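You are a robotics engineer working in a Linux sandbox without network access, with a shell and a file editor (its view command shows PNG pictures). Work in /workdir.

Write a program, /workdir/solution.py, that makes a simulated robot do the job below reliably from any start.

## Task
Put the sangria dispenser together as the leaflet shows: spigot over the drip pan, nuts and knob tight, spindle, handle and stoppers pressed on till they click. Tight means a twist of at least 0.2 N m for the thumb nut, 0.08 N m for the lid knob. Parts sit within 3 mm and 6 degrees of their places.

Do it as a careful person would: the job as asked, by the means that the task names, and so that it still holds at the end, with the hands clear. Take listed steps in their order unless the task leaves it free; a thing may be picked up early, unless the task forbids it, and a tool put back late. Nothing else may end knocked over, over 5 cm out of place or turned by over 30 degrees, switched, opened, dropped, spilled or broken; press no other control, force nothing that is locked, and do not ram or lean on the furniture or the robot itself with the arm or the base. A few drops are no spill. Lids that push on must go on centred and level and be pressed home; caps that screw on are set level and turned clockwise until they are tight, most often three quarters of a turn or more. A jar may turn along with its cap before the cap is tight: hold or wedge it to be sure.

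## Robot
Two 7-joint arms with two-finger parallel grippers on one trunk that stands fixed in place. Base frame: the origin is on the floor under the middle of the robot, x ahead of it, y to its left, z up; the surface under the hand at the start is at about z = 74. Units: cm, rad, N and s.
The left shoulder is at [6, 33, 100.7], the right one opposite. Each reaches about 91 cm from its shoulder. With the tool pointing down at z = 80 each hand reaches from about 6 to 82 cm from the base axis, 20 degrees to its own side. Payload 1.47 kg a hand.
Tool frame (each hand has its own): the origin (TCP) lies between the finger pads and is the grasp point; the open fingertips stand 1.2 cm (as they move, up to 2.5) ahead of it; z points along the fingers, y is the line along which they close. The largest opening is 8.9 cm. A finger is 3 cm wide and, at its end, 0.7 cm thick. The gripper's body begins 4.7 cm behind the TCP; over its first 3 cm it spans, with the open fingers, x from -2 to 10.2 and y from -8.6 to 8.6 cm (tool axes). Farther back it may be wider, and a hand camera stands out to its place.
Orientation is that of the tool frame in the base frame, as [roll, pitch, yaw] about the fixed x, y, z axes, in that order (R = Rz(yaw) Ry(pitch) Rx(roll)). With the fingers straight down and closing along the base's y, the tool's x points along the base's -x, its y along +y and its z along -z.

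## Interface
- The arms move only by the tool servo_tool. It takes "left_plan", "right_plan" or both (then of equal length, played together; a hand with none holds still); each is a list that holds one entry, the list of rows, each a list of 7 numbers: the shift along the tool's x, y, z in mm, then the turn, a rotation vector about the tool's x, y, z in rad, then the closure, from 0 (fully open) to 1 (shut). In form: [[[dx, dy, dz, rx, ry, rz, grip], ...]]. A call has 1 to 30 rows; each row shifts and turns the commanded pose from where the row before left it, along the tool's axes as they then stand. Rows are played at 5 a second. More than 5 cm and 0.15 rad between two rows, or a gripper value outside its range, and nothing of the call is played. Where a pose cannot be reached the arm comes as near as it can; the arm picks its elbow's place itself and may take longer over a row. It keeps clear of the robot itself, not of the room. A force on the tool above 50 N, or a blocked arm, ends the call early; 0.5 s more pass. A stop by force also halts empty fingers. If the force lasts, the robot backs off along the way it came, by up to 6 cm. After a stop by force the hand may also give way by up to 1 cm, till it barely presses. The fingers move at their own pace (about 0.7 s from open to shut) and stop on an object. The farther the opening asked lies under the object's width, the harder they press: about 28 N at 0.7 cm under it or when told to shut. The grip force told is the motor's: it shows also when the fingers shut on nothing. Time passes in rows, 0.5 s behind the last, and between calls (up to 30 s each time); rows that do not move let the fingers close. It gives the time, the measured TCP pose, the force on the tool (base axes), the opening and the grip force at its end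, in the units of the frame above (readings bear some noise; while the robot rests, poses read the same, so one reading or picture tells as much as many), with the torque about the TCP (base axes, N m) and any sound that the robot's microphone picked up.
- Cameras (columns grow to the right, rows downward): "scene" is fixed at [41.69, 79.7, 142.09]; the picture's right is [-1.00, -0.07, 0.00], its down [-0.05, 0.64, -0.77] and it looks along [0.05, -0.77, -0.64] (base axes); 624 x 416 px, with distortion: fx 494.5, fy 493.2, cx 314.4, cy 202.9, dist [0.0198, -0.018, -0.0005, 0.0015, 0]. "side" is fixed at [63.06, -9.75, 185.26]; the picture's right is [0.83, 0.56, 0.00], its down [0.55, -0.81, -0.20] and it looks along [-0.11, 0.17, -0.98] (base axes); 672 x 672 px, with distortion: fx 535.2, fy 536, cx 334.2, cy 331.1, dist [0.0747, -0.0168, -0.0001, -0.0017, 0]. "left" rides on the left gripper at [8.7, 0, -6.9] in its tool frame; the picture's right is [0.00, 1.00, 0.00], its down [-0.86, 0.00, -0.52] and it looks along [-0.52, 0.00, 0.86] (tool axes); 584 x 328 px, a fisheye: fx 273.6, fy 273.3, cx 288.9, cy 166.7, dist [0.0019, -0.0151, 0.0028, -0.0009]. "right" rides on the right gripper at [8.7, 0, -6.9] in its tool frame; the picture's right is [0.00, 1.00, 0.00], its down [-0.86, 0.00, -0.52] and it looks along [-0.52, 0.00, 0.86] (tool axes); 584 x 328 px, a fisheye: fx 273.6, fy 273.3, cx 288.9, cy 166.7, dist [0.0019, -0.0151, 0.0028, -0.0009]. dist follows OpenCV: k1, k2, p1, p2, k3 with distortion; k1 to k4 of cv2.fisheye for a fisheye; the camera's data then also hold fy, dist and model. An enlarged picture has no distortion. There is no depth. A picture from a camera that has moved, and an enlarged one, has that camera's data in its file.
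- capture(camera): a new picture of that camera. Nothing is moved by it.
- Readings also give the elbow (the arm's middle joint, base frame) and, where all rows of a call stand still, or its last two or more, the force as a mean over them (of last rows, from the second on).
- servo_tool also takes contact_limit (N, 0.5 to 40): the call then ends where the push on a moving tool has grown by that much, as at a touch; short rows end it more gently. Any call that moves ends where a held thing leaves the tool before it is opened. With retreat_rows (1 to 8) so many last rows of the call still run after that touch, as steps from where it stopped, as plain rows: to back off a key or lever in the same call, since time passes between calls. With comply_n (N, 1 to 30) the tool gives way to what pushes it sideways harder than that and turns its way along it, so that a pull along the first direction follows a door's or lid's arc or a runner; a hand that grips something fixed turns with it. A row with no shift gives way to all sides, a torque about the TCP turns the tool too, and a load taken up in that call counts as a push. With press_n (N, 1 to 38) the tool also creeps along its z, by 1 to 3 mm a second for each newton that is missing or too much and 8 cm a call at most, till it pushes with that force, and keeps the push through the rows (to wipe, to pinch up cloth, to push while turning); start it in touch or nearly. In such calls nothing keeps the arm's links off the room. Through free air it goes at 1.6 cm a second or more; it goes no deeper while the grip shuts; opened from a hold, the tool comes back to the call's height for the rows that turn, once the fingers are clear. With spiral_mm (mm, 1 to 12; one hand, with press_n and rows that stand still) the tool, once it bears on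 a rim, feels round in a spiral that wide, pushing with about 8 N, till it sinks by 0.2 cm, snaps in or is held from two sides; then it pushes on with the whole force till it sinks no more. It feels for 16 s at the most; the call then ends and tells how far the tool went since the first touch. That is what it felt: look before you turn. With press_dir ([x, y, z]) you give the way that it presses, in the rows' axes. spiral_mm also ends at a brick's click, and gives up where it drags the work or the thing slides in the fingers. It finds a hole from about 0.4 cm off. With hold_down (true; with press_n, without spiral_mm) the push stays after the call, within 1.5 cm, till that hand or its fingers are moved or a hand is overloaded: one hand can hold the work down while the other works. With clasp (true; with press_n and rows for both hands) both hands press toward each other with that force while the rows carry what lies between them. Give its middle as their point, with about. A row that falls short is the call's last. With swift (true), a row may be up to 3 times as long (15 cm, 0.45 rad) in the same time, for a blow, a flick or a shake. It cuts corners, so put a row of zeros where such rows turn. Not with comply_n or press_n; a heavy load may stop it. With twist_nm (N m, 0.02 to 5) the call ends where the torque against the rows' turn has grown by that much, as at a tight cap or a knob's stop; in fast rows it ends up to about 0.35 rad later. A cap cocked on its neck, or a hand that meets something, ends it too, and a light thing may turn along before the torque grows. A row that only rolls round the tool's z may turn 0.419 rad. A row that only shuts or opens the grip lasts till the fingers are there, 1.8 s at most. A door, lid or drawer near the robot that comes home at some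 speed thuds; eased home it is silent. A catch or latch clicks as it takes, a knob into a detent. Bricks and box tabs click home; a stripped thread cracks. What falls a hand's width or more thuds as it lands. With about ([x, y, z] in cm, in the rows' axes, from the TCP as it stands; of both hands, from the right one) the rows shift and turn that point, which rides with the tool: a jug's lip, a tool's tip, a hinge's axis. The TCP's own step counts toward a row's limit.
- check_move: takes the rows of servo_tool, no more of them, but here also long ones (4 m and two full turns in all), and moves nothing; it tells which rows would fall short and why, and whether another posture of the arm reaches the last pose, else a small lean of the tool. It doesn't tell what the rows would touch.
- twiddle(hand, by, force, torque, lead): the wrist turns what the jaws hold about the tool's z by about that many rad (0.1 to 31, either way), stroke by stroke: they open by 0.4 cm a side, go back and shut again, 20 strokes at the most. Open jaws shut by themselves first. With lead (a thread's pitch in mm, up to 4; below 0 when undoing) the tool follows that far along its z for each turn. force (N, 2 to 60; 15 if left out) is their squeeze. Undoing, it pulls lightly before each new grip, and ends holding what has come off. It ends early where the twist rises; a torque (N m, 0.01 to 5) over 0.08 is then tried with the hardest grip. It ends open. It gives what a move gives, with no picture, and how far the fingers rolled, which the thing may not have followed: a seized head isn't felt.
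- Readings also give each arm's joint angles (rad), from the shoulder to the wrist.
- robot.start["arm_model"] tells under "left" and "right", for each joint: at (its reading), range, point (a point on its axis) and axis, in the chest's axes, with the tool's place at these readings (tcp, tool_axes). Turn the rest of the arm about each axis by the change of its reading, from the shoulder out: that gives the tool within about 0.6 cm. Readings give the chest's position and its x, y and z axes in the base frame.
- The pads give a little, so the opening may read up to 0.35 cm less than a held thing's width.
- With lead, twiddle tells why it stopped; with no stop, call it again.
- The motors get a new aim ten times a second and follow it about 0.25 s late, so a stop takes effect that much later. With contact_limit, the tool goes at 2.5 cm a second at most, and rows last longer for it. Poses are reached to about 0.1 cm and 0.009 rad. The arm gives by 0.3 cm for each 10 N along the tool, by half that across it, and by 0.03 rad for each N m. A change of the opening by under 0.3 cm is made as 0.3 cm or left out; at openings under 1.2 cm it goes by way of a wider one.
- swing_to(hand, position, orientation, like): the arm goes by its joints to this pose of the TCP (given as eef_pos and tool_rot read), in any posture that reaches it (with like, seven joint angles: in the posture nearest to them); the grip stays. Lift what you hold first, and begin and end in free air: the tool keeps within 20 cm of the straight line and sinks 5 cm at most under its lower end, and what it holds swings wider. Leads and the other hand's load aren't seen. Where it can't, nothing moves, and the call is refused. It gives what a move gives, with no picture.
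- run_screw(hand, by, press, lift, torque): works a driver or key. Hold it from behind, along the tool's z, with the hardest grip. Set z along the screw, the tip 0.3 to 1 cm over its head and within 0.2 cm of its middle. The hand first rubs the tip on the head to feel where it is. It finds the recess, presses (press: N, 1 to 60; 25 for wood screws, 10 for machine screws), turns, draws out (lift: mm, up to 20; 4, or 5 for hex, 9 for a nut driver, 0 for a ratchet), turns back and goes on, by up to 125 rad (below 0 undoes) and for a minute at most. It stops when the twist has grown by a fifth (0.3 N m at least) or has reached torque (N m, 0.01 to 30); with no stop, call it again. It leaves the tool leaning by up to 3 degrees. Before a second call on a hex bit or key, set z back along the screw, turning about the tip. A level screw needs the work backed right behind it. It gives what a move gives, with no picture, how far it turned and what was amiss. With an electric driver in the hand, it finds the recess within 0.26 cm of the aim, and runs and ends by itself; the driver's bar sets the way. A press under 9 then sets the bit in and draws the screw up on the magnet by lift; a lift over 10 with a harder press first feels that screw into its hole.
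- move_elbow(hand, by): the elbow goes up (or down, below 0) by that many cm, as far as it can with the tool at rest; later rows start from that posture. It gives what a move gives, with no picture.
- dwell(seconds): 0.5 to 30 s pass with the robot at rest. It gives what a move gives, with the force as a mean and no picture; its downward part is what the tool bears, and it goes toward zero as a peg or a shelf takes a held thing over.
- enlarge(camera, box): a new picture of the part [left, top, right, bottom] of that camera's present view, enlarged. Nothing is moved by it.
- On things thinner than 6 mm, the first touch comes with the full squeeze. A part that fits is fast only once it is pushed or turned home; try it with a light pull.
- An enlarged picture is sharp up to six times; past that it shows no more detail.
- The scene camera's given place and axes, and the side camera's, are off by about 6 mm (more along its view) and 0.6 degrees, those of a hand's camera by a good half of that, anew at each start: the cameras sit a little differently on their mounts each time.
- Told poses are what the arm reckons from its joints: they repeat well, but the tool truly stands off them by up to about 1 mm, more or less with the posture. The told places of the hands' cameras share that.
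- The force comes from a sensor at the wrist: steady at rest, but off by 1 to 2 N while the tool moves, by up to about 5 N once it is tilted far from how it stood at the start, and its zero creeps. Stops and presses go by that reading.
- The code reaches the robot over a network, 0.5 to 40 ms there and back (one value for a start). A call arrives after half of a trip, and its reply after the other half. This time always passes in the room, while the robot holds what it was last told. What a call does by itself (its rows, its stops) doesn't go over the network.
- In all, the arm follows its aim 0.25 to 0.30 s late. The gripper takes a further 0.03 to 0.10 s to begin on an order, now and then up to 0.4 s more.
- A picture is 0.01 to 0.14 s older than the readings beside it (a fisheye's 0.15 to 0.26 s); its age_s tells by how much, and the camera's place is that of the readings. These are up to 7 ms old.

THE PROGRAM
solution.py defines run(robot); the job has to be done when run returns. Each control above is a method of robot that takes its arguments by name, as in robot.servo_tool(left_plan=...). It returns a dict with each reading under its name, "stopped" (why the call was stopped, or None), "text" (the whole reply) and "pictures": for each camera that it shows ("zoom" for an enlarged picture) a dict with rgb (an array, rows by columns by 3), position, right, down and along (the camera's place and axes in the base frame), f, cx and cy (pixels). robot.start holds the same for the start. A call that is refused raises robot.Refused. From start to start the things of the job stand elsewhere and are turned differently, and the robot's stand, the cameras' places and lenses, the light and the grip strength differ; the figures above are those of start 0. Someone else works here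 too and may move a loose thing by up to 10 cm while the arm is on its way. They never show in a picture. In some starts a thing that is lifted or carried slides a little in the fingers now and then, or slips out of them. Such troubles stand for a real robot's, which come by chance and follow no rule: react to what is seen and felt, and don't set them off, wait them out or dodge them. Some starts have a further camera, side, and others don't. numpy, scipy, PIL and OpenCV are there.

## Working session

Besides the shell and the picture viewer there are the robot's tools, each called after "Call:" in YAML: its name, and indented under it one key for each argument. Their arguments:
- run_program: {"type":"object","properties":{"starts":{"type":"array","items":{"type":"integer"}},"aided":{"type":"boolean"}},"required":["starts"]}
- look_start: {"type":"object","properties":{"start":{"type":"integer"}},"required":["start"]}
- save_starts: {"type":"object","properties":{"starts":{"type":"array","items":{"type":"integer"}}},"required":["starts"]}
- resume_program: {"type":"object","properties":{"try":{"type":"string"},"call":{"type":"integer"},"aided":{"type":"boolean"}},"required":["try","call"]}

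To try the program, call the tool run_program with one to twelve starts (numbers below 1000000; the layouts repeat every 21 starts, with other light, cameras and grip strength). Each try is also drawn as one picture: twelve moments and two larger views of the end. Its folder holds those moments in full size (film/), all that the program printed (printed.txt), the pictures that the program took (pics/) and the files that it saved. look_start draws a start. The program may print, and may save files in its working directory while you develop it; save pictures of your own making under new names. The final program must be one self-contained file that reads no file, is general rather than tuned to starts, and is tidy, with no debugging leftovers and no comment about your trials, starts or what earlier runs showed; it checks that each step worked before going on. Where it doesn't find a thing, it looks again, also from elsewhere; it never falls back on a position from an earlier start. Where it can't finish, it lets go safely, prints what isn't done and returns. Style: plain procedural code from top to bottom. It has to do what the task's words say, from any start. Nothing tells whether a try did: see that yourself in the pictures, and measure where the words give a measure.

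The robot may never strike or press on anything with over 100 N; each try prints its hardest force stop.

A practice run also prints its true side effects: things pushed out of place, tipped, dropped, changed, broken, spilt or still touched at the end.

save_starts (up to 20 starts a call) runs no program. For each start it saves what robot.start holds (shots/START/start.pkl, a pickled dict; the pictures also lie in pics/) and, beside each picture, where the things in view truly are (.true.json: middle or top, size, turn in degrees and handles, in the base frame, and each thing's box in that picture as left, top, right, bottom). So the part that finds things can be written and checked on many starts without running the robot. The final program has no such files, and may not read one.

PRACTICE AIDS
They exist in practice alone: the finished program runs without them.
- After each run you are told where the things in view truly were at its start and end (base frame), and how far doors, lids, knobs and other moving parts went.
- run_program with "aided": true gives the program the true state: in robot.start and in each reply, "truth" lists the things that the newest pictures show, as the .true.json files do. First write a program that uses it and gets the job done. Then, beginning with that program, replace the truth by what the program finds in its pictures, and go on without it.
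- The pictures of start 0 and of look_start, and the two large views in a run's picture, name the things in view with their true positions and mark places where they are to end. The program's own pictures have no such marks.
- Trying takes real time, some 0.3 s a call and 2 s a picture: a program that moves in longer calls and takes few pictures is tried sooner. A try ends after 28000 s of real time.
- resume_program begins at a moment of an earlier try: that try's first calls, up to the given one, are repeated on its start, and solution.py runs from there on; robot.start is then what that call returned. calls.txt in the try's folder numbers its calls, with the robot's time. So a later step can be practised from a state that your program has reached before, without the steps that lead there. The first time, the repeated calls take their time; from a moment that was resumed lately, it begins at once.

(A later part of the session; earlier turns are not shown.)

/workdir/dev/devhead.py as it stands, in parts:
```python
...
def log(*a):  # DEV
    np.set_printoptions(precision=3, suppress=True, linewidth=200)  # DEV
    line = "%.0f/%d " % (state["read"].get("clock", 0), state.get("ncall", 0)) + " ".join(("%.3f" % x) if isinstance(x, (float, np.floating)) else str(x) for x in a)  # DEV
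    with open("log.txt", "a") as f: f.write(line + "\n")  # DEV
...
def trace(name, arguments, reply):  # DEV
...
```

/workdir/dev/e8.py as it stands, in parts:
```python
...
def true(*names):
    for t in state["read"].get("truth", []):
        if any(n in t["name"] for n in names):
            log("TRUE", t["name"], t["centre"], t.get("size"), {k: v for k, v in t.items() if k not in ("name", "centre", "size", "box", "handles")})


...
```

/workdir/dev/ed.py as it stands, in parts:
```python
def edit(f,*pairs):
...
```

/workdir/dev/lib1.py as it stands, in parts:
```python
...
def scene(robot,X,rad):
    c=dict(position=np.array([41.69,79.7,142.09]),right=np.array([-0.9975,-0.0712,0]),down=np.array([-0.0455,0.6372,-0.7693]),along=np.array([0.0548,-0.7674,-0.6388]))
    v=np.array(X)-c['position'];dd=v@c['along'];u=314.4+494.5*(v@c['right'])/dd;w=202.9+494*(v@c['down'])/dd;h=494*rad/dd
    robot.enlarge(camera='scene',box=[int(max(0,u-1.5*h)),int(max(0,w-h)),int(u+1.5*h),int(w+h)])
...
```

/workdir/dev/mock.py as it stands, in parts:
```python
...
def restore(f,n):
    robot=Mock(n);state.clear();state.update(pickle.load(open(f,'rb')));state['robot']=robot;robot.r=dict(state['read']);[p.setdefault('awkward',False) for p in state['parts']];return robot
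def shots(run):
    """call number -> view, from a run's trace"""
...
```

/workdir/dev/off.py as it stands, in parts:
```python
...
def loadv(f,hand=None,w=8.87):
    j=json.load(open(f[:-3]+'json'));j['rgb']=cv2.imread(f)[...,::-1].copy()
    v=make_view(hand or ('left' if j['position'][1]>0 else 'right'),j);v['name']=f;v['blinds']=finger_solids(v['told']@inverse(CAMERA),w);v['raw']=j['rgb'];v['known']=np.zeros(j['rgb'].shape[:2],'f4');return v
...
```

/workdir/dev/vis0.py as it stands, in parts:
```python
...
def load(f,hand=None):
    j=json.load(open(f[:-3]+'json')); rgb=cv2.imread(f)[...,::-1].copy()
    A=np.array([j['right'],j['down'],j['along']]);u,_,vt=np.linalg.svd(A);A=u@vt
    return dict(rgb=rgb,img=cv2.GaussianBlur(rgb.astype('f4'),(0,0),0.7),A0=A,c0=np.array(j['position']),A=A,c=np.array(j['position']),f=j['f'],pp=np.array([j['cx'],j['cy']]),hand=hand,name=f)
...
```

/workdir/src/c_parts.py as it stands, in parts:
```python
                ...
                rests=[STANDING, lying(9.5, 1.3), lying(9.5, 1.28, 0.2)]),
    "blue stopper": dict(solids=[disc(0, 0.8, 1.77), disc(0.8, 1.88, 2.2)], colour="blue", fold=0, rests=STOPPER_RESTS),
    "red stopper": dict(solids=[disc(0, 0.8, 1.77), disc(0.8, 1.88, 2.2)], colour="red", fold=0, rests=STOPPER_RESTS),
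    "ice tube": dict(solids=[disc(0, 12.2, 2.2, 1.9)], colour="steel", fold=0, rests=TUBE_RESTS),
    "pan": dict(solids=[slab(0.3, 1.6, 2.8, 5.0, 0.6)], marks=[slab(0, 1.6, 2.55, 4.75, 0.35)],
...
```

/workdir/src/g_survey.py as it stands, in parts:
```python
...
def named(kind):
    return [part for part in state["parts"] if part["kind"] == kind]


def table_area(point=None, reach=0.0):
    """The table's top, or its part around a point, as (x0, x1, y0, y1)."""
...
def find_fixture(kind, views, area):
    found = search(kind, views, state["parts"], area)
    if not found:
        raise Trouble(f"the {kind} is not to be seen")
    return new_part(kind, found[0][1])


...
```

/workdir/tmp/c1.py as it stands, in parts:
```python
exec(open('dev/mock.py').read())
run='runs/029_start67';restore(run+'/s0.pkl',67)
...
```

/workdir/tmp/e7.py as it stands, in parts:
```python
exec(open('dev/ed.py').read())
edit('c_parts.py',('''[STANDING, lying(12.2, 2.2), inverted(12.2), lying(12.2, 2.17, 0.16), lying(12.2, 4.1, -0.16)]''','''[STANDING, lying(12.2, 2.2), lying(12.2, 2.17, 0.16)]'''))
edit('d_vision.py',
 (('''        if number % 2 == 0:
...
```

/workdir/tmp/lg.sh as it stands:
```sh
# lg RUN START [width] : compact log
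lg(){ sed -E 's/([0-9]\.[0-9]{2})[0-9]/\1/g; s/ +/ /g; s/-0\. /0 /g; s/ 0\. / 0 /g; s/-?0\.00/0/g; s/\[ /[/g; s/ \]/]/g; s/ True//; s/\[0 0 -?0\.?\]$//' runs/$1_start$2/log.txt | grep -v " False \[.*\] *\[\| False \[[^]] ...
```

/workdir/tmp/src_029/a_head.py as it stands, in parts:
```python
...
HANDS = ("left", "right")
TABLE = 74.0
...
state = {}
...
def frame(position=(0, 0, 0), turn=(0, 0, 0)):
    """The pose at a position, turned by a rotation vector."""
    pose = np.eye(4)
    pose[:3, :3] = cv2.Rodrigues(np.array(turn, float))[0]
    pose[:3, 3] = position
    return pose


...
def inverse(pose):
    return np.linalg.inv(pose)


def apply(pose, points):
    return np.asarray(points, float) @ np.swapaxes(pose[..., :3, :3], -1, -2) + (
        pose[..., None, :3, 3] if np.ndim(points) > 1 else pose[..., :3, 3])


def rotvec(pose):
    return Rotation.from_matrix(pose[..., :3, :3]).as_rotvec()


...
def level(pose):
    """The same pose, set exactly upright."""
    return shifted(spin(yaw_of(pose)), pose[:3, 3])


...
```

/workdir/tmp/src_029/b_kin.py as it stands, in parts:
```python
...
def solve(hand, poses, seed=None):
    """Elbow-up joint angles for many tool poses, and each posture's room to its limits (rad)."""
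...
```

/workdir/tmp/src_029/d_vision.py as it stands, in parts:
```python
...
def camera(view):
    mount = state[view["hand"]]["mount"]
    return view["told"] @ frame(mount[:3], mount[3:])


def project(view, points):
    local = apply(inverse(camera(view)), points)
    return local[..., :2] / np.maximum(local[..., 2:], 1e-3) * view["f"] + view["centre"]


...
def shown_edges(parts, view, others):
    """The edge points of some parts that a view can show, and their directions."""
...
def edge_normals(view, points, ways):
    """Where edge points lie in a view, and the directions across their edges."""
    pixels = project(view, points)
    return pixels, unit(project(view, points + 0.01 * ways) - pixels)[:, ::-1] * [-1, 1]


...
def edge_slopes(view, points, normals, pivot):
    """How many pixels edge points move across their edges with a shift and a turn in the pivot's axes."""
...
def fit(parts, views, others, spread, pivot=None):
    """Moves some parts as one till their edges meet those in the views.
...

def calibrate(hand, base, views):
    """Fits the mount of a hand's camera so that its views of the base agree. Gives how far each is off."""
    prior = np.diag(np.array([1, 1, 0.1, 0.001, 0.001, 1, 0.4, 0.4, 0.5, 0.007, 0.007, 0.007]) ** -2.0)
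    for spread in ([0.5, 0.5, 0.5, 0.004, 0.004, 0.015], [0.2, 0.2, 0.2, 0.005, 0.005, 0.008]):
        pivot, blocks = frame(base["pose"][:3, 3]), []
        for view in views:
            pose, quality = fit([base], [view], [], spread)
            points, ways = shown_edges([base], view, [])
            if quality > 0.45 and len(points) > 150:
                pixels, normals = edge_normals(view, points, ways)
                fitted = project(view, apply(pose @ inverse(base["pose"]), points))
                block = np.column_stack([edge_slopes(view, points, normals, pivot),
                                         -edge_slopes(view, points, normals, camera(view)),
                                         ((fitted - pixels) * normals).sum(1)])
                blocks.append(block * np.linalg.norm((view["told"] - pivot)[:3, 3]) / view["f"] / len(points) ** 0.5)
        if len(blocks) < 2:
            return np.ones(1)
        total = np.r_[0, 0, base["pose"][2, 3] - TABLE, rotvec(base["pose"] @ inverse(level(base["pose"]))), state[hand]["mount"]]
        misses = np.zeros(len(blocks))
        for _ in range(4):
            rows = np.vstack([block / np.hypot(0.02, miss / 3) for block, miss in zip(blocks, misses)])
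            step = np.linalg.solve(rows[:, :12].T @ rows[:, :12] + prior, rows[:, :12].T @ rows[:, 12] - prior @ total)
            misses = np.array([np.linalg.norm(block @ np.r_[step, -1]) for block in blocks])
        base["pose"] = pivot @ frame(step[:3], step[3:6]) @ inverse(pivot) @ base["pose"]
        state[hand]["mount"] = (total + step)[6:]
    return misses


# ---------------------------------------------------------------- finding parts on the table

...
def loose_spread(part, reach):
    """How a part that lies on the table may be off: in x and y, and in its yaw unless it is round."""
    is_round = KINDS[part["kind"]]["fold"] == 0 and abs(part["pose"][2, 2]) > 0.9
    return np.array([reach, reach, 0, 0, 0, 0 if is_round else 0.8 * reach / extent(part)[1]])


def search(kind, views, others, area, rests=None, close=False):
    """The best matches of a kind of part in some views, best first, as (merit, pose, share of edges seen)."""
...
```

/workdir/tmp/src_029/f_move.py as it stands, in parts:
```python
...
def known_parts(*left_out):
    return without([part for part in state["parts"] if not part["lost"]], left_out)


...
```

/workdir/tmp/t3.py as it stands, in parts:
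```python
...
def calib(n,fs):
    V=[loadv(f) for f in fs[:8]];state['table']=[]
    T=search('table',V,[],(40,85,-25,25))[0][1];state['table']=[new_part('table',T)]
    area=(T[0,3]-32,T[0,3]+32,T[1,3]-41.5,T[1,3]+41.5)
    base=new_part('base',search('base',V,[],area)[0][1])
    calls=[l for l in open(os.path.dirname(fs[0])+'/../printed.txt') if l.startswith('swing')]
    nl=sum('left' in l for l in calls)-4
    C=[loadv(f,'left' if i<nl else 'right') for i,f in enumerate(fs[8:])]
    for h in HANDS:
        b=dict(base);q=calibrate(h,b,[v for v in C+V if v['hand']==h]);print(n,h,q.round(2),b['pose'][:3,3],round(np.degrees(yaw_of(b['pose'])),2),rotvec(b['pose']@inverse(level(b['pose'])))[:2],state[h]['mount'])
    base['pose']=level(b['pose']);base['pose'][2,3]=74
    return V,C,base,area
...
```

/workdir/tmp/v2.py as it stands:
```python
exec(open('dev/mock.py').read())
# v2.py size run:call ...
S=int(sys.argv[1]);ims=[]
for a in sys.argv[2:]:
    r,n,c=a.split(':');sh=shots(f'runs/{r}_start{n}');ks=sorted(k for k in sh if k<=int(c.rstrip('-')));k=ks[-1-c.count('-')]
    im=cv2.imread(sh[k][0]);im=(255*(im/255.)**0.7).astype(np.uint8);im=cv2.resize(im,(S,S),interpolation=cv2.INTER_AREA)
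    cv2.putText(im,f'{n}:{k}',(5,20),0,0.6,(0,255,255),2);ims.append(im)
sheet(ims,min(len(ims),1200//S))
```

View /workdir/tmp/a.png

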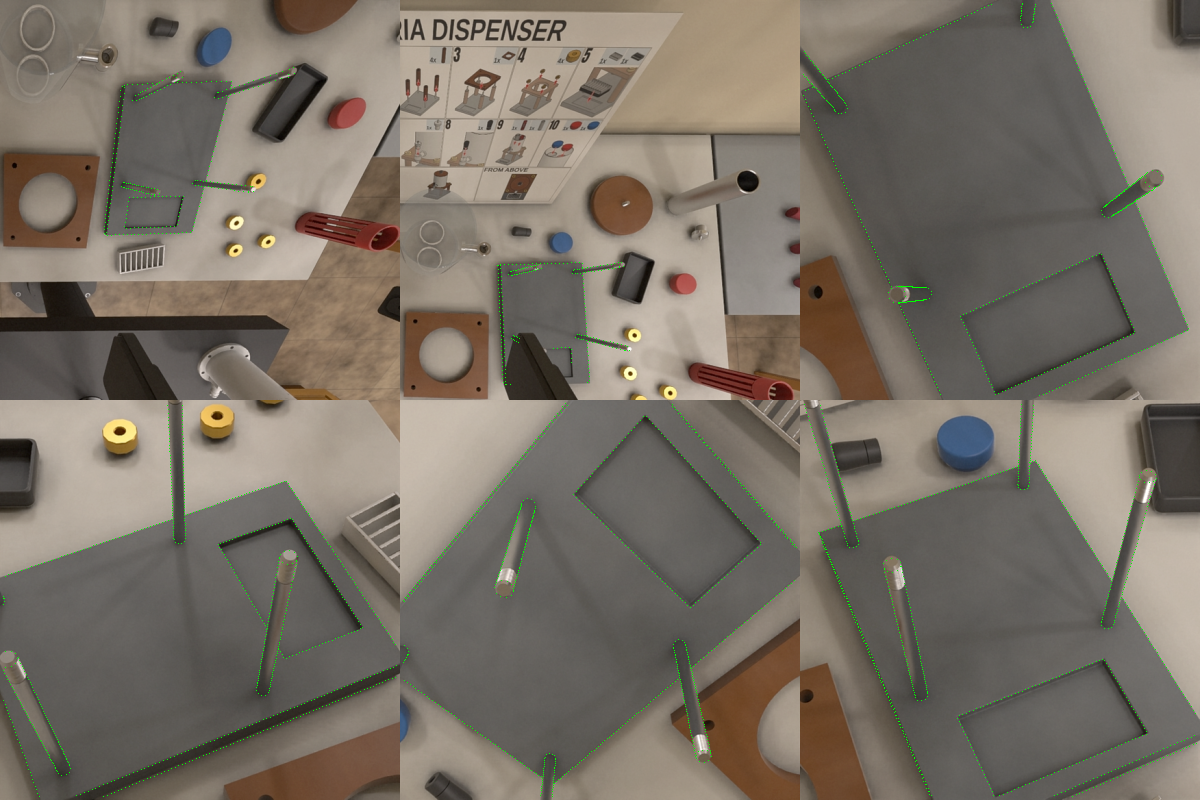

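```bash
cd /workdir; export OMP_NUM_THREADS=1 OPENBLAS_NUM_THREADS=1; cat > tmp/c2.py <<'E'
exec(open('dev/mock.py').read())
import re
def calib2(base, views, rounds):
    """joint"""
    prior = np.diag(np.array([1, 1, 0.1, 0.001, 0.001, 1] + [0.4, 0.4, 0.5, 0.007, 0.007, 0.007] * 2) ** -2.0)
    for reach in rounds:
        pivot, blocks = frame(base["pose"][:3, 3]), []
        for view in views:
            pose, quality = fit([base], [view], [], [reach, reach, reach, 0.005, 0.005, 0.03 * reach])
            points, ways = shown_edges([base], view, [])
            if quality > 0.55 and len(points) > 150:
                pixels, normals = edge_normals(view, points, ways)
                fitted = project(view, apply(pose @ inverse(base["pose"]), points))
                mount = -edge_slopes(view, points, normals, camera(view))
                block = np.column_stack([edge_slopes(view, points, normals, pivot), *[mount * (hand == view["hand"]) for hand in HANDS],
                                         ((fitted - pixels) * normals).sum(1)])
                blocks.append(block * np.linalg.norm((view["told"] - pivot)[:3, 3]) / view["f"] / len(points) ** 0.5)
        total = np.r_[0, 0, base["pose"][2, 3] - TABLE, rotvec(base["pose"] @ inverse(level(base["pose"]))), state["left"]["mount"], state["right"]["mount"]]
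        misses = np.zeros(len(blocks))
        for _ in range(4):
            rows = np.vstack([block / np.hypot(0.02, miss / 3) for block, miss in zip(blocks, misses)])
            step = np.linalg.solve(rows[:, :-1].T @ rows[:, :-1] + prior, rows[:, :-1].T @ rows[:, -1] - prior @ total)
            misses = np.array([np.linalg.norm(block @ np.r_[step, -1]) for block in blocks])
        base["pose"] = pivot @ frame(step[:3], step[3:6]) @ inverse(pivot) @ base["pose"]
        state["left"]["mount"], state["right"]["mount"] = (total + step)[6:].reshape(2, 6)
    return misses
def score(views,T):
    # single-view fits of legs/nuts/shelf against truth
    out=[]
    for p in state['parts']:
        if p['kind'] not in('leg','shelf','lid','ice tube','blue stopper','red stopper'): continue
        for v in views:
            if len(shown_edges([p],v,known_parts(p))[0])<40: continue
            pose,q=fit([p],[v],known_parts(p),loose_spread(p,0.5))
            if q>0.55: out.append((id(p),v['hand'],pose[:2,3]))
    res=[]
    for i in {o[0] for o in out}:
        X=np.array([o[2] for o in out if o[0]==i])
        if len(X)>1: res+=list(np.linalg.norm(X-X.mean(0),axis=1)*np.sqrt(len(X)/(len(X)-1)))
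    return np.sqrt(np.mean(np.minimum(res,0.6)**2))
for run in sys.argv[1:]:
    n=int(run.split('start')[1]);restore(run+'/s0.pkl',n)
    sh=shots(run);views=[loadv(*sh[k]) for k in sorted(sh)[:16]]
    T=json.loads(open(run+'/printed.txt').read().split('\n1:')[1].split('\n')[0]) if '\n1:' in open(run+'/printed.txt').read() else None
    t=np.array([x['centre'] for x in json.load(open(glob.glob(f'shots/{n%21}/pics/*scene.true.json')[0]))['things'] if x['name']=='dispenser base'][0][:2]) if n%21<20 else np.zeros(2)
    base=named('base')[0];old=base['pose'].copy();s0=score(views,T)
    for h in HANDS: state[h]['mount']=np.zeros(6)
    others=[p for p in state['parts'] if p['kind']=='leaflet'];keep=state['parts'];state['parts']=others
    base['pose']=find_fixture('base',views[:8],table_area())['pose'];state['parts']=keep;first=base['pose'][:2,3].copy()
    t0=time.time();m=calib2(base,views,(0.8,0.4,0.2));dt=time.time()-t0
    print(run[5:],'first',first-t,'old',old[:2,3]-t,'new',base['pose'][:2,3]-t,'z',round(base['pose'][2,3],2),len(m),'miss',round(np.median(m),3),round(m.max(),3),'scatter',round(s0,3),round(score(views,T),3),round(dt,1),flush=True)
E
(python tmp/c2.py runs/029_start{67,68,69,70,71,72} runs/025_start48 runs/026_start5{1,2} > tmp/o1.txt 2>&1 &  python tmp/c2.py runs/029_start{73,74,75,76,77,78} runs/026_start{66,59,58} > tmp/o2.txt 2>&1; wait); cat tmp/o1.txt tmp/o2.txt
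```

```text
029_start67 first [-0.461  0.835] old [-0.158  0.287] new [0.022 0.09 ] z 73.91 12 miss 0.034 0.062 scatter 0.41 0.096 2.9
029_start68 first [ 0.355 -0.201] old [ 0.132 -0.174] new [ 0.128 -0.17 ] z 73.91 12 miss 0.022 0.03 scatter 0.075 0.189 2.9
029_start69 first [-0.102 -0.155] old [0.121 0.063] new [0.112 0.066] z 73.91 12 miss 0.021 0.053 scatter 0.086 0.069 2.9
029_start70 first [-0.287  0.22 ] old [0.01  0.151] new [-0.007  0.17 ] z 73.94 12 miss 0.025 0.059 scatter 0.123 0.076 2.9
029_start71 first [0.343 0.129] old [0.012 0.022] new [0.006 0.025] z 73.89 12 miss 0.027 0.06 scatter 0.122 0.099 3.1
029_start72 first [-0.109  0.044] old [-0.075  0.022] new [-0.076  0.018] z 73.91 12 miss 0.024 0.05 scatter 0.078 0.074 3.3
025_start48 first [-0.067  0.23 ] old [0.019 0.109] new [-0.012  0.085] z 73.94 12 miss 0.044 0.217 scatter 0.162 0.113 3.3
026_start51 first [0.016 0.472] old [-0.007 -0.047] new [ 0.008 -0.053] z 73.91 12 miss 0.027 0.094 scatter 0.074 0.074 3.3
026_start52 first [-0.194 -0.042] old [-0.138  0.066] new [-0.134  0.071] z 73.93 10 miss 0.03 0.058 scatter 0.119 0.2 3.2
029_start73 first [0.428 0.422] old [0.064 0.013] new [0.084 0.01 ] z 73.92 10 miss 0.03 0.069 scatter 0.126 0.148 2.9
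029_start74 first [ 0.697 -0.198] old [ 0.114 -0.052] new [ 0.111 -0.048] z 73.89 12 miss 0.026 0.064 scatter 0.085 0.067 2.9
029_start75 first [-0.276  0.186] old [-0.039  0.192] new [-0.026  0.209] z 73.99 12 miss 0.037 0.052 scatter 0.093 0.1 3.0
029_start76 first [ 0.188 -0.089] old [-0.023  0.061] new [-0.002  0.061] z 73.97 12 miss 0.028 0.09 scatter 0.174 0.136 2.8
029_start77 first [-0.185 -0.274] old [ 0.029 -0.074] new [-0.003 -0.103] z 73.94 12 miss 0.036 0.085 scatter 0.129 0.085 3.0
029_start78 first [ 0.223 -0.185] old [ 0.038 -0.074] new [ 0.033 -0.054] z 73.97 12 miss 0.038 0.114 scatter 0.169 0.164 3.4
026_start66 first [-0.414  0.515] old [-0.2    0.051] new [-0.048 -0.126] z 73.93 12 miss 0.036 0.094 scatter 0.215 0.197 3.3
026_start59 first [ 0.224 -0.274] old [-0.042 -0.128] new [-0.086 -0.117] z 73.92 12 miss 0.052 0.151 scatter 0.168 0.111 3.1
026_start58 first [0.157 0.557] old [ 0.002 -0.026] new [ 0.016 -0.095] z 73.93 12 miss 0.044 0.151 scatter 0.199 0.118 3.4
```

```bash
cd /workdir; export OMP_NUM_THREADS=1 OPENBLAS_NUM_THREADS=1; sed -e 's/^for run in sys.argv.*/def _x():/' tmp/c2.py | sed '/^def _x/,$d' > tmp/c2lib.py; cat > tmp/c3.py <<'E'
exec(open('tmp/c2lib.py').read())
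for run in sys.argv[1:]:
    n=int(run.split('start')[1]);restore(run+'/s0.pkl',n)
    sh=shots(run);views=[loadv(*sh[k]) for k in sorted(sh)[:16]]
    base=named('base')[0];print(run,[state[h]['mount'] for h in HANDS],score(views,0))
    for rounds in ((0.2,),(0.2,),(0.2,)):
        m=calib2(base,views,rounds);print([state[h]['mount'] for h in HANDS],base['pose'][:3,3],score(views,0),m)
E
python tmp/c3.py runs/029_start68 runs/026_start52
```

```text
runs/029_start68 [array([-0.184,  0.135, -1.276, -0.001,  0.008,  0.   ]), array([ 0.115,  0.144,  0.591,  0.002, -0.003, -0.   ])] 0.07466390547462134
[array([-0.197,  0.084, -1.288, -0.002,  0.009,  0.   ]), array([ 0.104,  0.101,  0.599,  0.001, -0.003, -0.   ])] [ 52.029 -12.97   73.917] 0.0696407156032013 [0.027 0.022 0.025 0.014 0.026 0.023 0.021 0.017 0.015 0.025 0.02  0.023]
[array([-0.195,  0.08 , -1.29 , -0.002,  0.009,  0.   ]), array([ 0.1  ,  0.096,  0.595,  0.001, -0.003, -0.   ])] [ 52.028 -12.97   73.914] 0.18941383890429175 [0.03  0.019 0.024 0.011 0.025 0.022 0.021 0.017 0.015 0.026 0.019 0.024]
[array([-0.194,  0.079, -1.29 , -0.003,  0.009,  0.   ]), array([ 0.099,  0.096,  0.595,  0.001, -0.003, -0.   ])] [ 52.028 -12.97   73.913] 0.18820944644519194 [0.03  0.019 0.023 0.011 0.025 0.022 0.021 0.016 0.015 0.026 0.019 0.024]
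runs/026_start52 [array([-0.161,  0.006, -0.321,  0.002, -0.   , -0.002]), array([-0.383, -0.003, -0.014, -0.002,  0.003,  0.001])] 0.1188642347836651
[array([-0.132,  0.01 , -0.338,  0.002, -0.001, -0.001]), array([-0.369, -0.004,  0.014, -0.002,  0.003,  0.004])] [35.164 -6.129 73.932] 0.13376962169235138 [0.01  0.031 0.019 0.059 0.027 0.016 0.013 0.037 0.037 0.036]
[array([-0.139,  0.014, -0.338,  0.002, -0.001, -0.001]), array([-0.373, -0.001,  0.017, -0.002,  0.003,  0.004])] [35.166 -6.129 73.931] 0.1289990979733341 [0.012 0.033 0.018 0.058 0.027 0.015 0.012 0.036 0.039 0.036]
[array([-0.139,  0.017, -0.338,  0.002, -0.001, -0.001]), array([-0.373, -0.002,  0.017, -0.002,  0.003,  0.004])] [35.166 -6.13  73.931] 0.13025014993618583 [0.013 0.033 0.019 0.058 0.027 0.015 0.012 0.036 0.039 0.036]
```

```bash
cd /workdir; cat > tmp/e30.py <<'E'
exec(open('dev/ed.py').read())
edit('d_vision.py',(('def calibrate(hand, base, views):','# ---------------------------------------------------------------- finding parts on the table'),'''def calibrate(base, views):
    """Fits the mounts of the hands' cameras so that their views of the base agree. Tells whether they then do."""
    prior = np.diag(np.array([1, 1, 0.1, 0.001, 0.001, 1] + 2 * [0.4, 0.4, 0.5, 0.007, 0.007, 0.007]) ** -2.0)
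    for reach in (0.8, 0.4, 0.2):
        pivot, blocks, hands = frame(base["pose"][:3, 3]), [], []
        for view in views:
            pose, quality = fit([base], [view], [], [reach, reach, reach, 0.005, 0.005, 0.03 * reach])
            points, ways = shown_edges([base], view, [])
            if quality > 0.5 and len(points) > 150:
                pixels, normals = edge_normals(view, points, ways)
                fitted = project(view, apply(pose @ inverse(base["pose"]), points))
                mounts = [-edge_slopes(view, points, normals, camera(view)) * (hand == view["hand"]) for hand in HANDS]
                block = np.column_stack([edge_slopes(view, points, normals, pivot), *mounts, ((fitted - pixels) * normals).sum(1)])
                blocks.append(block * np.linalg.norm((view["told"] - pivot)[:3, 3]) / view["f"] / len(points) ** 0.5)
                hands.append(view["hand"])
        if min(map(hands.count, HANDS)) < 2:
            return False
        total = np.r_[0, 0, base["pose"][2, 3] - TABLE, rotvec(base["pose"] @ inverse(level(base["pose"]))),
                      state["left"]["mount"], state["right"]["mount"]]
        misses = np.zeros(len(blocks))
        for _ in range(4):
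            rows = np.vstack([block / np.hypot(0.02, miss / 3) for block, miss in zip(blocks, misses)])
            step = np.linalg.solve(rows[:, :-1].T @ rows[:, :-1] + prior, rows[:, :-1].T @ rows[:, -1] - prior @ total)
            misses = np.array([np.linalg.norm(block @ np.r_[step, -1]) for block in blocks])
        base["pose"] = pivot @ frame(step[:3], step[3:6]) @ inverse(pivot) @ base["pose"]
        state["left"]["mount"], state["right"]["mount"] = (total + step)[6:].reshape(2, 6)
    log("calib", base["pose"][:3, 3], state["left"]["mount"], state["right"]["mount"], misses)  # DEV
    return np.percentile(misses, 70) < 0.15


# ---------------------------------------------------------------- finding parts on the table'''))
E
cat dev/ed.py; . tmp/lg.sh; lg 029 75 200 | awk -F'[/ ]' '$2>=860 && $2<=990 || /^\[/' | tail -62
```

```text
def edit(f,*pairs):
    f='/workdir/src/'+f;s=open(f).read()
    for a,b in pairs:
        if isinstance(a,tuple):
            i=s.index(a[0]);j=s.index(a[1],i) if a[1] else len(s);s=s[:i]+b+s[j:]
        else:
            assert s.count(a)==1,(f,a,s.count(a));s=s.replace(a,b)
    open(f,'w').write(s)
[-0.03 0.06 0.01]
[0.05 0 0.10]
[-0.07 -0.03 -0.04]
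[-0.01 0 0]
[0.06 -0.04 0]
[-0.01 -0.03 0.79]
[-0.06 -0.09 0.85]
[0 -0.01 1.39][-0.07 -0.09 0.60]
[0 0 1.48][-0.15 -0.06 0.68]
[0.02 -0.06 0.25]
[0.11 0 0.19]
[0.04 0.01 0.17]
[0.03 0 0.82][-0.04 -0.13 0.28]
[0.04 0 -0.03]
[-0.03 -0.05 -0.20]
[0 -0.01 0.28]
[0.07 -0.06 0.06]
[0.04 0.02 -0.09]
1341/864 refit knob 0.53 [-0.06 -0.07 0] [0 0. -0.]
1348/868 take knob left False 3.15 3.15 [-0.02 0 0.04]
1362/874 refit knob 0.70 [-0.05 0.12 -0.08] [0. 0 0.]
1362/874 slid [0 0.02 0.11] sight [-0.47 0.50 -0.72]
1362/875 refit lid 0.66 [0.04 -0.10 0] 
[0.12 -0.04 0.50]
1370/879 stroke 2.89 False 2.89 [0.19 -0.21 0.13] [1.8 0 12.9] [-0.08 -0.01 0] 3.15
1372/881 TROUBLE the left arm fell short
1372/881 JOB knob -> lid left cost 0.51 tilt 0 lean 0 [46.22 -15.74 76.30] [46.09 -15.69 75.8]
1379/886 refit knob 0.49 [0.09 -0.11 0] 
1385/889 take knob left False 3.15 3.15 [0.02 -0.04 -0.02]
1387/890 stroke 2.89 False 5.79 [0.16 -0.31 0.36] [-1.2 0.6 12.2] [0. 0.09 0] 3.15
1398/897 stroke 5.09 False 10.89 [0.05 -0.27 -0.08] [-1.1 1.3 12.9] [-0.14 0.15 -0.01] 3.15
1401/899 TROUBLE the left arm fell short
1401/899 JOB knob -> lid left cost 0.51 tilt 0 lean 0 [46.31 -15.86 76.30] [46.09 -15.69 75.8]
1408/904 refit knob 0.36 [0.56 -0.37 0] 
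1408/904 refit knob 0.46 [0.03 -0.17 0] 
1416/910 take knob left False 3.11 3.15 [-0.01 -0.02 0.04]
1418/911 stroke 2.89 False 13.79 [0.21 -0.20 0.28] [-0.1 1.6 12.5] [-0.13 0.25 -0.03] 3.11
1428/917 stroke 2.71 16.50 [0.53 -0.27 -1.66] [0.1 -0.8 0.2] [0.12 0 -0.03] 0.0
1430/919 TROUBLE the knob does not get tight
1441/928 TROUBLE the lid is not where it was
1452/937 search lid 0 [([45.0, -19.8, 74.0], np.float64(1.0), 0.64, 0.67)]
1462/946 match lid [45.01 -19.88 74.] [0. 0 1.] 0.56 0.51 161
1462/946 confirm lid [45.01 -19.88 74.] [0. 0 1.]
1468/952 refit lid 0.59 [-0.01 0.25 0] 
1468/952 refit knob 0.80 [0.01 -0.14 -0.04] 
1468/952 check knob 0.80 -0.04 0
1468/952 inverted? 0.49 [0.01 -0.05 3.92]
1468/952 JOB knob -> lid left cost 0.55 tilt 0 lean 0 [45.01 -19.77 75.75] [44.99 -19.63 75.8]
1480/959 refit knob 0.73 [-0.07 0.11 0] 
1487/963 take knob left False 3.15 3.15 [0.03 -0.01 0.07]
1492/964 stroke 2.70 False 19.20 [0.31 -0.43 -0.26] [2.3 -2.9 13.] [0.07 -0.01 0.01] 3.15
1506/971 stroke 2.60 21.81 [0.24 -0.38 -0.06] [0.1 -0.6 0.5] [0.1 0.06 -0.04] 3.15
1511/976 stroke 0.24 22.05 [-0.04 -0.25 -0.05] [-0.3 -0.5 1.2] [0.14 0.08 -0.02] 3.15
1513/978 STEP 20 lid cpu 111 21:21:55
1513/978 JOB lid -> jar left cost 0.51 tilt 0 lean 0 [45.22 -20.21 74.] [56.07 6.39 101.1]
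1518/982 refit lid 0.67 [0 -0.10 0] 
1518/982 refit knob 0.73 [-0.01 0.09 0] 
1524/985 take lid left False 3.18 3.15 [0.02 0 0.01]
1530/990 refit lid 0.76 [0.03 0.03 -0.05] [0. 0 0.]
1530/990 slid [0.02 0.03 -0.06] sight [-0.51 0.32 -0.79]
[0.03 0 -0.07]
```

```bash
cd /workdir; awk '$1>=876 && $1<=921' runs/029_start75/trace.txt | cut -c1-260 | grep -v "dwell\|enlar"; export OMP_NUM_THREADS=1;  python tmp/v2.py 300 029:75:875 029:75:886 029:75:904 029:75:925 029:75:928 029:75:946 029:75:952 029:75:982
```

```text
876 1362.6 servo l 1  e[46.1, -15.79, 83.09] t[3.136, -0.004, -0.785] w[0.0, -0.9, 0.0] t[0.12, 0.0, -0.03] w3.15 | 
877 1364.1 servo l 5 {'contact_limit': 13} e[46.11, -15.69, 81.37] t[3.138, -0.004, -0.785] w[0.1, -0.9, -0.2] t[0.13, 0.0, -0.01] w3.15 | 
878 1367.5 servo l 14 {'contact_limit': 13} e[46.18, -15.74, 80.1] t[-3.14, -0.008, -0.787] w[-0.5, 0.5, 7.2] t[0.16, 0.14, -0.04] w3.15 | 
879 1369.8 servo l 8 {'twist_nm': 0.13, 'press_n': 13, 'press_dir': [-0.007999914666939969, 0.001592601951864754, 0.9999667319387904]} e[46.39, -15.97, 79.99] t[-3.133, 0.021, 2.597] w[1.8, 0.0, 12.9] t[-0.08, -0.01, 0.0] w3.15 | 
880 1371.2 servo l 1  e[46.36, -15.96, 79.98] t[-3.133, 0.021, 2.597] w[0.2, -0.9, 0.0] t[0.12, 0.03, -0.02] w4.11 | 
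881 1371.9 servo l 1  e[46.05, -15.57, 78.83] t[3.135, -0.014, 2.597] w[0.3, -1.0, 0.0] t[0.14, 0.05, -0.02] w4.11 | 
882 1373.3 servo l 1  e[46.01, -15.58, 78.83] t[3.135, -0.014, 2.597] w[0.2, -1.0, 0.2] t[0.13, 0.03, -0.02] w5.22 | 
883 1374.3 swing l 0  e[46.17, -15.57, 84.87] t[3.135, -0.014, 2.597] w[0.4, -0.6, -0.4] t[0.1, 0.04, -0.02] w5.22 | 
884 1378.0 swing l 0  e[46.18, -15.74, 88.25] t[-3.14, -0.003, -0.789] w[0.1, -0.8, -0.3] t[0.12, 0.02, -0.02] w5.22 | 
887 1382.3 servo l 7 {'contact_limit': 4} e[46.27, -15.82, 81.67] t[-3.138, -0.003, -0.789] w[0.0, -0.6, 0.2] t[0.07, -0.01, -0.02] w5.22 | 
888 1383.8 servo l 5 {'contact_limit': 4} e[46.34, -15.8, 80.28] t[-3.14, -0.003, -0.789] w[0.0, -1.1, 0.0] t[0.15, -0.03, -0.02] w5.22 | 
889 1385.0 servo l 1  e[46.34, -15.84, 80.29] t[-3.138, -0.003, -0.789] w[0.3, -1.2, 0.0] t[0.13, 0.0, -0.02] w3.15 | 
890 1387.2 servo l 8 {'twist_nm': 0.13, 'press_n': 13, 'press_dir': [-0.0029999955000019674, 0.003592629694411872, 0.9999890464594494]} e[46.52, -16.15, 80.22] t[-3.135, 0.018, 2.599] w[-1.2, 0.6, 12.2] t[0.0, 0.09, 0.0] w3.15 | 
891 1388.6 servo l 1  e[46.5, -16.14, 80.22] t[-3.135, 0.018, 2.597] w[0.1, -0.9, 0.0] t[0.11, 0.01, -0.02] w4.03 | 
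892 1391.7 servo l 13  e[46.38, -15.82, 79.21] t[3.133, 0.0, 1.623] w[0.3, -0.9, 0.0] t[0.12, 0.05, -0.03] w4.03 | 
893 1392.5 servo l 1  e[46.33, -16.05, 79.86] t[3.133, 0.0, 1.616] w[0.3, -0.8, -0.1] t[0.11, 0.05, -0.03] w4.03 | 
894 1393.2 servo l 1  e[46.45, -16.02, 79.8] t[3.133, 0.0, 1.616] w[0.0, -0.7, 0.0] t[0.1, -0.03, -0.04] w4.03 | 
895 1394.0 servo l 1  e[46.34, -15.95, 79.92] t[3.133, 0.0, 1.616] w[0.0, -0.6, 0.2] t[0.07, 0.0, -0.03] w4.03 | 
896 1394.9 servo l 1  e[46.35, -15.94, 79.94] t[3.133, 0.0, 1.616] w[0.4, -0.5, 0.4] t[0.06, -0.01, -0.03] w3.15 | 
897 1398.4 servo l 13 {'twist_nm': 0.13, 'press_n': 13, 'press_dir': [7.8236028766554e-16, -0.008592547852289247, 0.9999630833792846]} e[46.49, -16.27, 79.77] t[-3.131, 0.017, 2.801] w[-1.1, 1.3, 12.9] t[-0.14, 0.15, -0.01] w3.15 | 
898 1399.8 servo l 1  e[46.47, -16.27, 79.78] t[-3.131, 0.017, 2.799] w[0.0, -0.9, 0.1] t[0.11, -0.01, -0.02] w4.11 | 
899 1400.7 servo l 1  e[46.38, -15.79, 78.83] t[3.129, -0.011, 2.799] w[0.2, -1.0, 0.0] t[0.14, 0.03, -0.03] w4.11 | 
900 1402.1 servo l 1  e[46.38, -15.8, 78.84] t[3.129, -0.009, 2.799] w[0.1, -0.8, 0.0] t[0.12, 0.01, -0.02] w5.22 | 
901 1403.2 swing l 0  e[46.49, -15.94, 84.92] t[3.131, -0.009, 2.799] w[0.4, -0.8, -0.7] t[0.11, 0.06, -0.02] w5.22 | 
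902 1406.7 swing l 0  e[46.31, -15.81, 88.27] t[-3.141, -0.007, -0.787] w[0.3, -0.8, -0.2] t[0.11, 0.04, -0.01] w5.22 | 
905 1411.0 servo l 8 {'contact_limit': 4} e[46.85, -16.34, 81.7] t[-3.138, 0.0, -0.789] w[0.2, -1.0, 0.2] t[0.14, 0.03, -0.03] w5.22 | 
906 1411.8 servo l 1  e[46.84, -16.47, 81.7] t[-3.138, 0.0, -0.789] w[0.2, -0.6, 0.0] t[0.08, 0.04, -0.03] w5.22 | 
907 1412.5 servo l 1  e[46.96, -16.43, 81.69] t[-3.138, 0.0, -0.789] w[-0.1, -0.8, 0.3] t[0.1, -0.01, -0.03] w5.22 | 
908 1413.3 servo l 1  e[46.96, -16.31, 81.67] t[-3.138, 0.0, -0.789] w[-0.1, -0.8, 0.1] t[0.11, -0.02, -0.03] w5.22 | 
909 1414.8 servo l 5 {'contact_limit': 4} e[46.89, -16.36, 80.21] t[-3.138, 0.0, -0.789] w[-0.1, -1.0, 0.2] t[0.13, -0.01, -0.02] w5.22 | 
910 1416.0 servo l 1  e[46.9, -16.37, 80.22] t[-3.13, -0.004, -0.784] w[0.0, -1.0, -0.1] t[0.17, -0.02, -0.03] w3.11 | 
911 1418.2 servo l 8 {'twist_nm': 0.13, 'press_n': 13, 'press_dir': [-0.003999989333341885, 0.011592301197130395, 0.9999248064921122]} e[47.14, -16.56, 80.15] t[-3.133, 0.021, 2.601] w[-0.1, 1.6, 12.5] t[-0.13, 0.25, -0.03] w3.11 | 
912 1419.5 servo l 1  e[47.13, -16.56, 80.15] t[-3.133, 0.021, 2.597] w[0.2, -0.7, -0.2] t[0.09, 0.02, -0.03] w4.0 | 
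913 1420.3 servo l 1  e[46.74, -16.25, 78.95] t[3.128, -0.014, 2.597] w[0.0, -0.6, -0.1] t[0.08, -0.01, -0.03] w4.0 | 
914 1423.4 servo l 13  e[46.77, -16.25, 78.96] t[-3.138, -0.019, 1.621] w[0.1, -0.7, 0.1] t[0.09, 0.01, -0.02] w4.0 | 
915 1424.2 servo l 1  e[47.03, -16.5, 79.8] t[-3.138, -0.021, 1.616] w[0.0, -0.4, -0.4] t[0.11, 0.02, -0.04] w4.0 | 
916 1425.3 servo l 1  e[47.04, -16.5, 79.81] t[-3.138, -0.021, 1.616] w[0.1, -0.8, -0.1] t[0.11, 0.0, -0.03] w0.0 | 
917 1428.2 servo l 7 {'twist_nm': 0.13, 'press_n': 13, 'press_dir': [-0.02099845653403417, 0.0035918537120060243, 0.9997730559532498]} e[47.57, -16.73, 78.2] t[-3.129, 0.002, -1.098] w[0.1, -0.8, 0.2] t[0.12, 0.0, -0.03] w0.0 | stopped in row 7 (left hand): th
918 1429.2 servo l 1  e[47.62, -16.72, 78.3] t[-3.129, 0.0, -1.096] w[1.0, -0.6, 1.8] t[0.12, 0.02, -0.04] w0.96 | 
919 1430.3 servo l 3  e[47.48, -16.78, 86.23] t[-3.129, 0.0, -1.096] w[-0.1, -0.5, -0.1] t[0.07, -0.02, -0.02] w1.0 | 
920 1431.8 swing l 0  e[47.54, -16.78, 101.22] t[-3.128, -0.002, -1.096] w[0.1, -0.5, -0.2] t[0.06, 0.0, -0.02] w1.0 | 
921 1433.3 swing l 0  e[53.18, 25.54, 114.13] t[-3.1, -0.023, -0.564] w[0.1, -0.5, 0.2] t[0.07, 0.02, -0.02] w1.0 | 
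```

View /workdir/tmp/a.png

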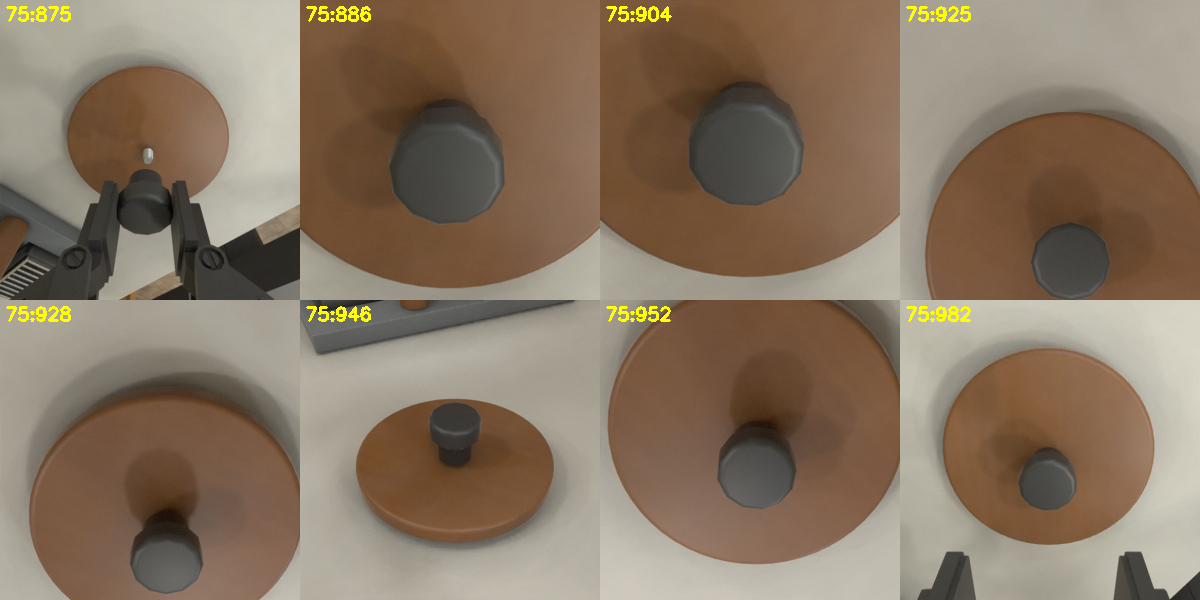

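```bash
cd /workdir; cat > tmp/s3.py <<'E'
import re,glob,numpy as np
for f in sorted(glob.glob('runs/029_start*/trace.txt')):
    L=[l for l in open(f) if ' e[' in l];out={5:[],13:[]}
    z=lambda l:float(re.search(r'e\[[^]]*, ([\d.]+)\]',l).group(1))
    for i,l in enumerate(L[:-3]):
        m=re.search(r"'press_n': (5|13)",l)
        if m and 'twist' in l and 'stopped' not in l and 'servo' in L[i+2]: out[int(m.group(1)[:2])].append(round(z(L[i+2])-z(L[i+1]),2))
    print(f[5:16],'nut',np.round(np.percentile(out[5],[0,50,100]),2),'knob',out[13])
E
python tmp/s3.py; . tmp/lg.sh; for a in "72 640 760" "76 735 860"; do set -- $a; echo == $1; awk -F'[/ ]' -v a=$2 -v b=$3 '$2>=a && $2<=b' runs/029_start$1/log.txt | sed -E 's/([0-9]\.[0-9]{2})[0-9]/\1/g; s/ +/ /g; s/-0\. /0 /g; s/ 0\. / 0 /g; s/-?0\.00/0/g; s/\[ /[/g; s/ \]/]/g' | grep -v " False \[" | cut -c1-130 | head -44; done
```

```text
029_start67 nut [-0.92 -0.26  0.07] knob []
029_start68 nut [-0.76 -0.28  0.05] knob [-0.54, -0.59, -0.54, -0.67]
029_start69 nut [-0.4  -0.32 -0.12] knob [-0.55, -0.61, -0.59, -0.74]
029_start70 nut [-0.42 -0.31 -0.02] knob [-0.51, -0.77, -0.58, -0.75]
029_start71 nut [-0.4  -0.33 -0.16] knob [-0.63, -0.68, -0.65, -0.79]
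029_start72 nut [-0.44 -0.3   0.07] knob [-0.8, -0.96, -0.89, -0.92]
029_start73 nut [-0.33 -0.2   0.05] knob [-0.71, -0.92, -0.87, -0.97]
029_start74 nut [-0.78 -0.29 -0.05] knob [-0.55, -0.6, -0.61, -0.81]
029_start75 nut [-0.81 -0.33  0.  ] knob [-1.15, -1.01, -0.95, -1.2, -1.23]
029_start76 nut [-0.39 -0.28  0.12] knob [-0.6, -0.75, -0.74, -0.76]
029_start77 nut [-0.7  -0.3   0.08] knob [-0.61, -0.63, -0.6, -0.77]
029_start78 nut [-0.36 -0.26  0.01] knob [-0.59, -0.65, -0.6, -0.76]
== 72
967/642 sink grate [-0.04 -0.41 1.18] [-0.8 0.2 1.3]
972/647 sink grate [0.28 0.29 1.19] [-0.9 0.1 0.9]
977/652 sink grate [-0.28 0.23 1.19] [-0.7 -0.1 0.7]
982/657 sink grate [0.08 0.45 1.17] [-1.1 -0.2 0.6]
986/662 refit grate 0.78 True [0.02 0.10 -0.13] [0. 0 0.]
986/662 slid [0.04 0.01 -0.03] sight [-0.05 0.67 -0.73]
986/663 refit pan 0.64 True [0.15 -0.25 0] [0 0 0]
992/668 sink grate [-0.02 -0.05 1.15] [-0.8 -0.3 0.6]
996/671 sink grate [0.05 0.05 1.15] [-0.8 -0.1 0.9]
1001/676 sink grate [-0.05 0.02 1.14] [-0.8 -0.2 0.6]
1004/679 sink grate [-0.09 0.22 1.15] [-0.8 -0.3 0.6]
1008/682 sink grate [0.26 -0.19 1.14] [-0.8 -0.2 0.8]
1012/685 sink grate [0.08 -0.42 1.15] [-1. 0 1.]
1015/688 sink grate [-0.12 -0.28 1.16] [-0.8 -0.1 0.7]
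1021/693 sink grate [-0.29 0 1.14] [-0.9 0 0.8]
1025/697 sink grate [0.11 0.33 1.15] [-0.8 -0.1 0.8]
1029/701 sink grate [0.29 0.08 1.14] [-0.7 -0.3 0.8]
1033/704 sink grate [-0.29 0.17 1.14] [-0.7 -0.1 0.8]
1036/707 TROUBLE the grate does not go into its place
1039/711 refit grate 0.78 True [0.01 0.05 -0.1] [0 0 0.]
1039/711 slid [-0.05 0.04 -0.06] sight [0.42 0.52 -0.73]
1046/716 sink grate [0.07 0.01 -0.09] [-0.8 0 1.1]
1061/729 search grate 0 [([50.7, -12.3, 74.0], np.float64(1.0), 0.7, 0.74), ([52.1, -10.6, 74.0], np.float64(1.0), 0.59, 0.62), ([
1070/738 match grate [50.71 -12.26 74.] [0. 0 1.] 0.69 0.74 1129
1070/738 match grate [51.41 -11.40 74.] [0 0 1.] 0.61 0.67 911
1070/738 match grate [50.02 -13.13 74.] [0 0 1.] 0.60 0.67 876
1070/738 match grate [52.11 -10.53 74.] [0 0 1.] 0.50 0.59 645
1070/738 match grate [48.62 -14.87 74.] [0 0 1.] 0.45 0.52 401
1070/738 confirm grate True [50.71 -12.26 74.] [0. 0 1.]
1070/738 JOB grate -> pan right cost 1.28 tilt 0 lean 0 [50.71 -12.26 74.] [34.29 -13.40 74.4]
1079/744 match pan [34.4 -13.76 74.] [0 0 1.] 0.72 0.71 378
1079/744 match pan [34.39 -13.67 74.] [0 0 1.] 0.57 0.67 335
1079/744 confirm pan True [34.4 -13.76 74.] [0 0 1.]
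1086/748 refit grate 0.81 True [0.04 0.05 0] [0 0. 0]
1095/754 take grate right False 4.8 4.80 [-0.04 -0.05 0]
1104/759 refit grate 0.85 True [-0.09 -0.06 0] [0 0 0.]
1104/759 slid [-0.08 -0.01 0.03] sight [0.08 -0.66 -0.73]
1104/760 refit pan 0.66 True [0.09 -0.04 0] [0 0 0.02]
== 76
1114/735 sink grate [0.32 -0.05 1.10] [0.3 0.1 0.8]
1118/738 sink grate [0.15 -0.29 1.10] [0 -0.1 0.8]
1123/743 sink grate [-0.24 0.21 1.08] [0.5 0.1 0.4]
1128/748 sink grate [-0.30 0 1.10] [0.8 0.2 0.4]
1133/753 sink grate [-0.09 -0.38 1.08] [0.8 -0.2 0.4]
1137/758 refit grate 0.73 True [0.02 0 0.10] [0 0 0.]
1137/758 slid [0.03 0 0.09] sight [0.02 -0.61 -0.78]
1137/759 refit pan 0.66 True [0.09 -0.05 0] [0 0 -0.01]
1143/763 sink grate [-0.03 -0.06 1.21] [0.7 0.2 0.4]
1146/766 sink grate [0.07 0.11 1.17] [0.9 -0.3 0.7]
1150/769 sink grate [-0.01 0.07 1.20] [0 -0.4 1.1]
1153/772 sink grate [0.15 -0.01 1.2] [0.4 0.2 0.7]
1158/777 sink grate [0.01 0.27 1.19] [0.9 0.2 0.7]
1162/780 sink grate [0.14 -0.27 1.18] [0.8 0 0.8]
1166/784 sink grate [-0.12 -0.32 1.20] [0.7 0.2 0.6]
1170/787 sink grate [-0.22 0.12 1.18] [0.7 0.2 0.9]
1173/790 sink grate [-0.25 -0.19 1.19] [0.6 0.1 0.7]
1179/795 sink grate [0.32 0.28 1.2] [0.7 0.1 0.8]
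1182/798 sink grate [-0.12 0.37 1.21] [0.5 0.1 0.4]
1187/803 TROUBLE the grate does not go into its place
1196/808 refit grate 0.69 True [0.03 0.13 0] [0 0. -0.]
1196/808 slid [0 0.18 0] sight [-0.61 0 -0.78]
1202/812 sink grate [0.07 0.03 0] [0.5 -0.2 0.8]
1217/824 search grate 0 [([52.6, 16.8, 74.0], np.float64(1.0), 0.74, 0.78), ([53.7, 17.0, 74.0], np.float64(1.0), 0.69, 0.71), ([5
1230/833 match grate [52.59 16.80 74.] [0 0 1.] 0.77 0.80 1355
1230/833 match grate [53.70 16.82 74.] [0 0 1.] 0.68 0.72 1075
1230/833 match grate [50.36 16.75 74.] [0 0 1.] 0.61 0.63 759
1230/833 match grate [55.93 16.87 74.] [0 0 1.] 0.54 0.54 476
1230/833 confirm grate True [52.59 16.80 74.] [0 0 1.]
1230/833 JOB grate -> pan right cost 1.65 tilt 0 lean 0.08 [52.59 16.80 74.] [74.95 -26.46 74.4]
1240/840 match pan [75.26 -26.41 74.] [0 0 1.] 0.71 0.65 363
1240/840 match pan [75.26 -26.41 74.] [0 0 1.] 0.56 0.65 364
1240/840 match pan [75.26 -26.41 74.] [0. 0 1.] 0.51 0.65 362
1240/840 confirm pan True [75.26 -26.41 74.] [0 0 1.]
1247/845 refit grate 0.90 True [-0.14 0 0] [0. 0 0]
1255/851 take grate right False 4.8 4.80 [0 0.03 0.02]
1267/858 refit grate 0.81 True [0.05 -0.02 0] [0 0 0.]
1267/858 slid [0.06 0 -0.01] sight [0 0.72 -0.69]
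1267/859 refit pan 0.66 True [0.09 -0.12 0] [0 0 0]
```

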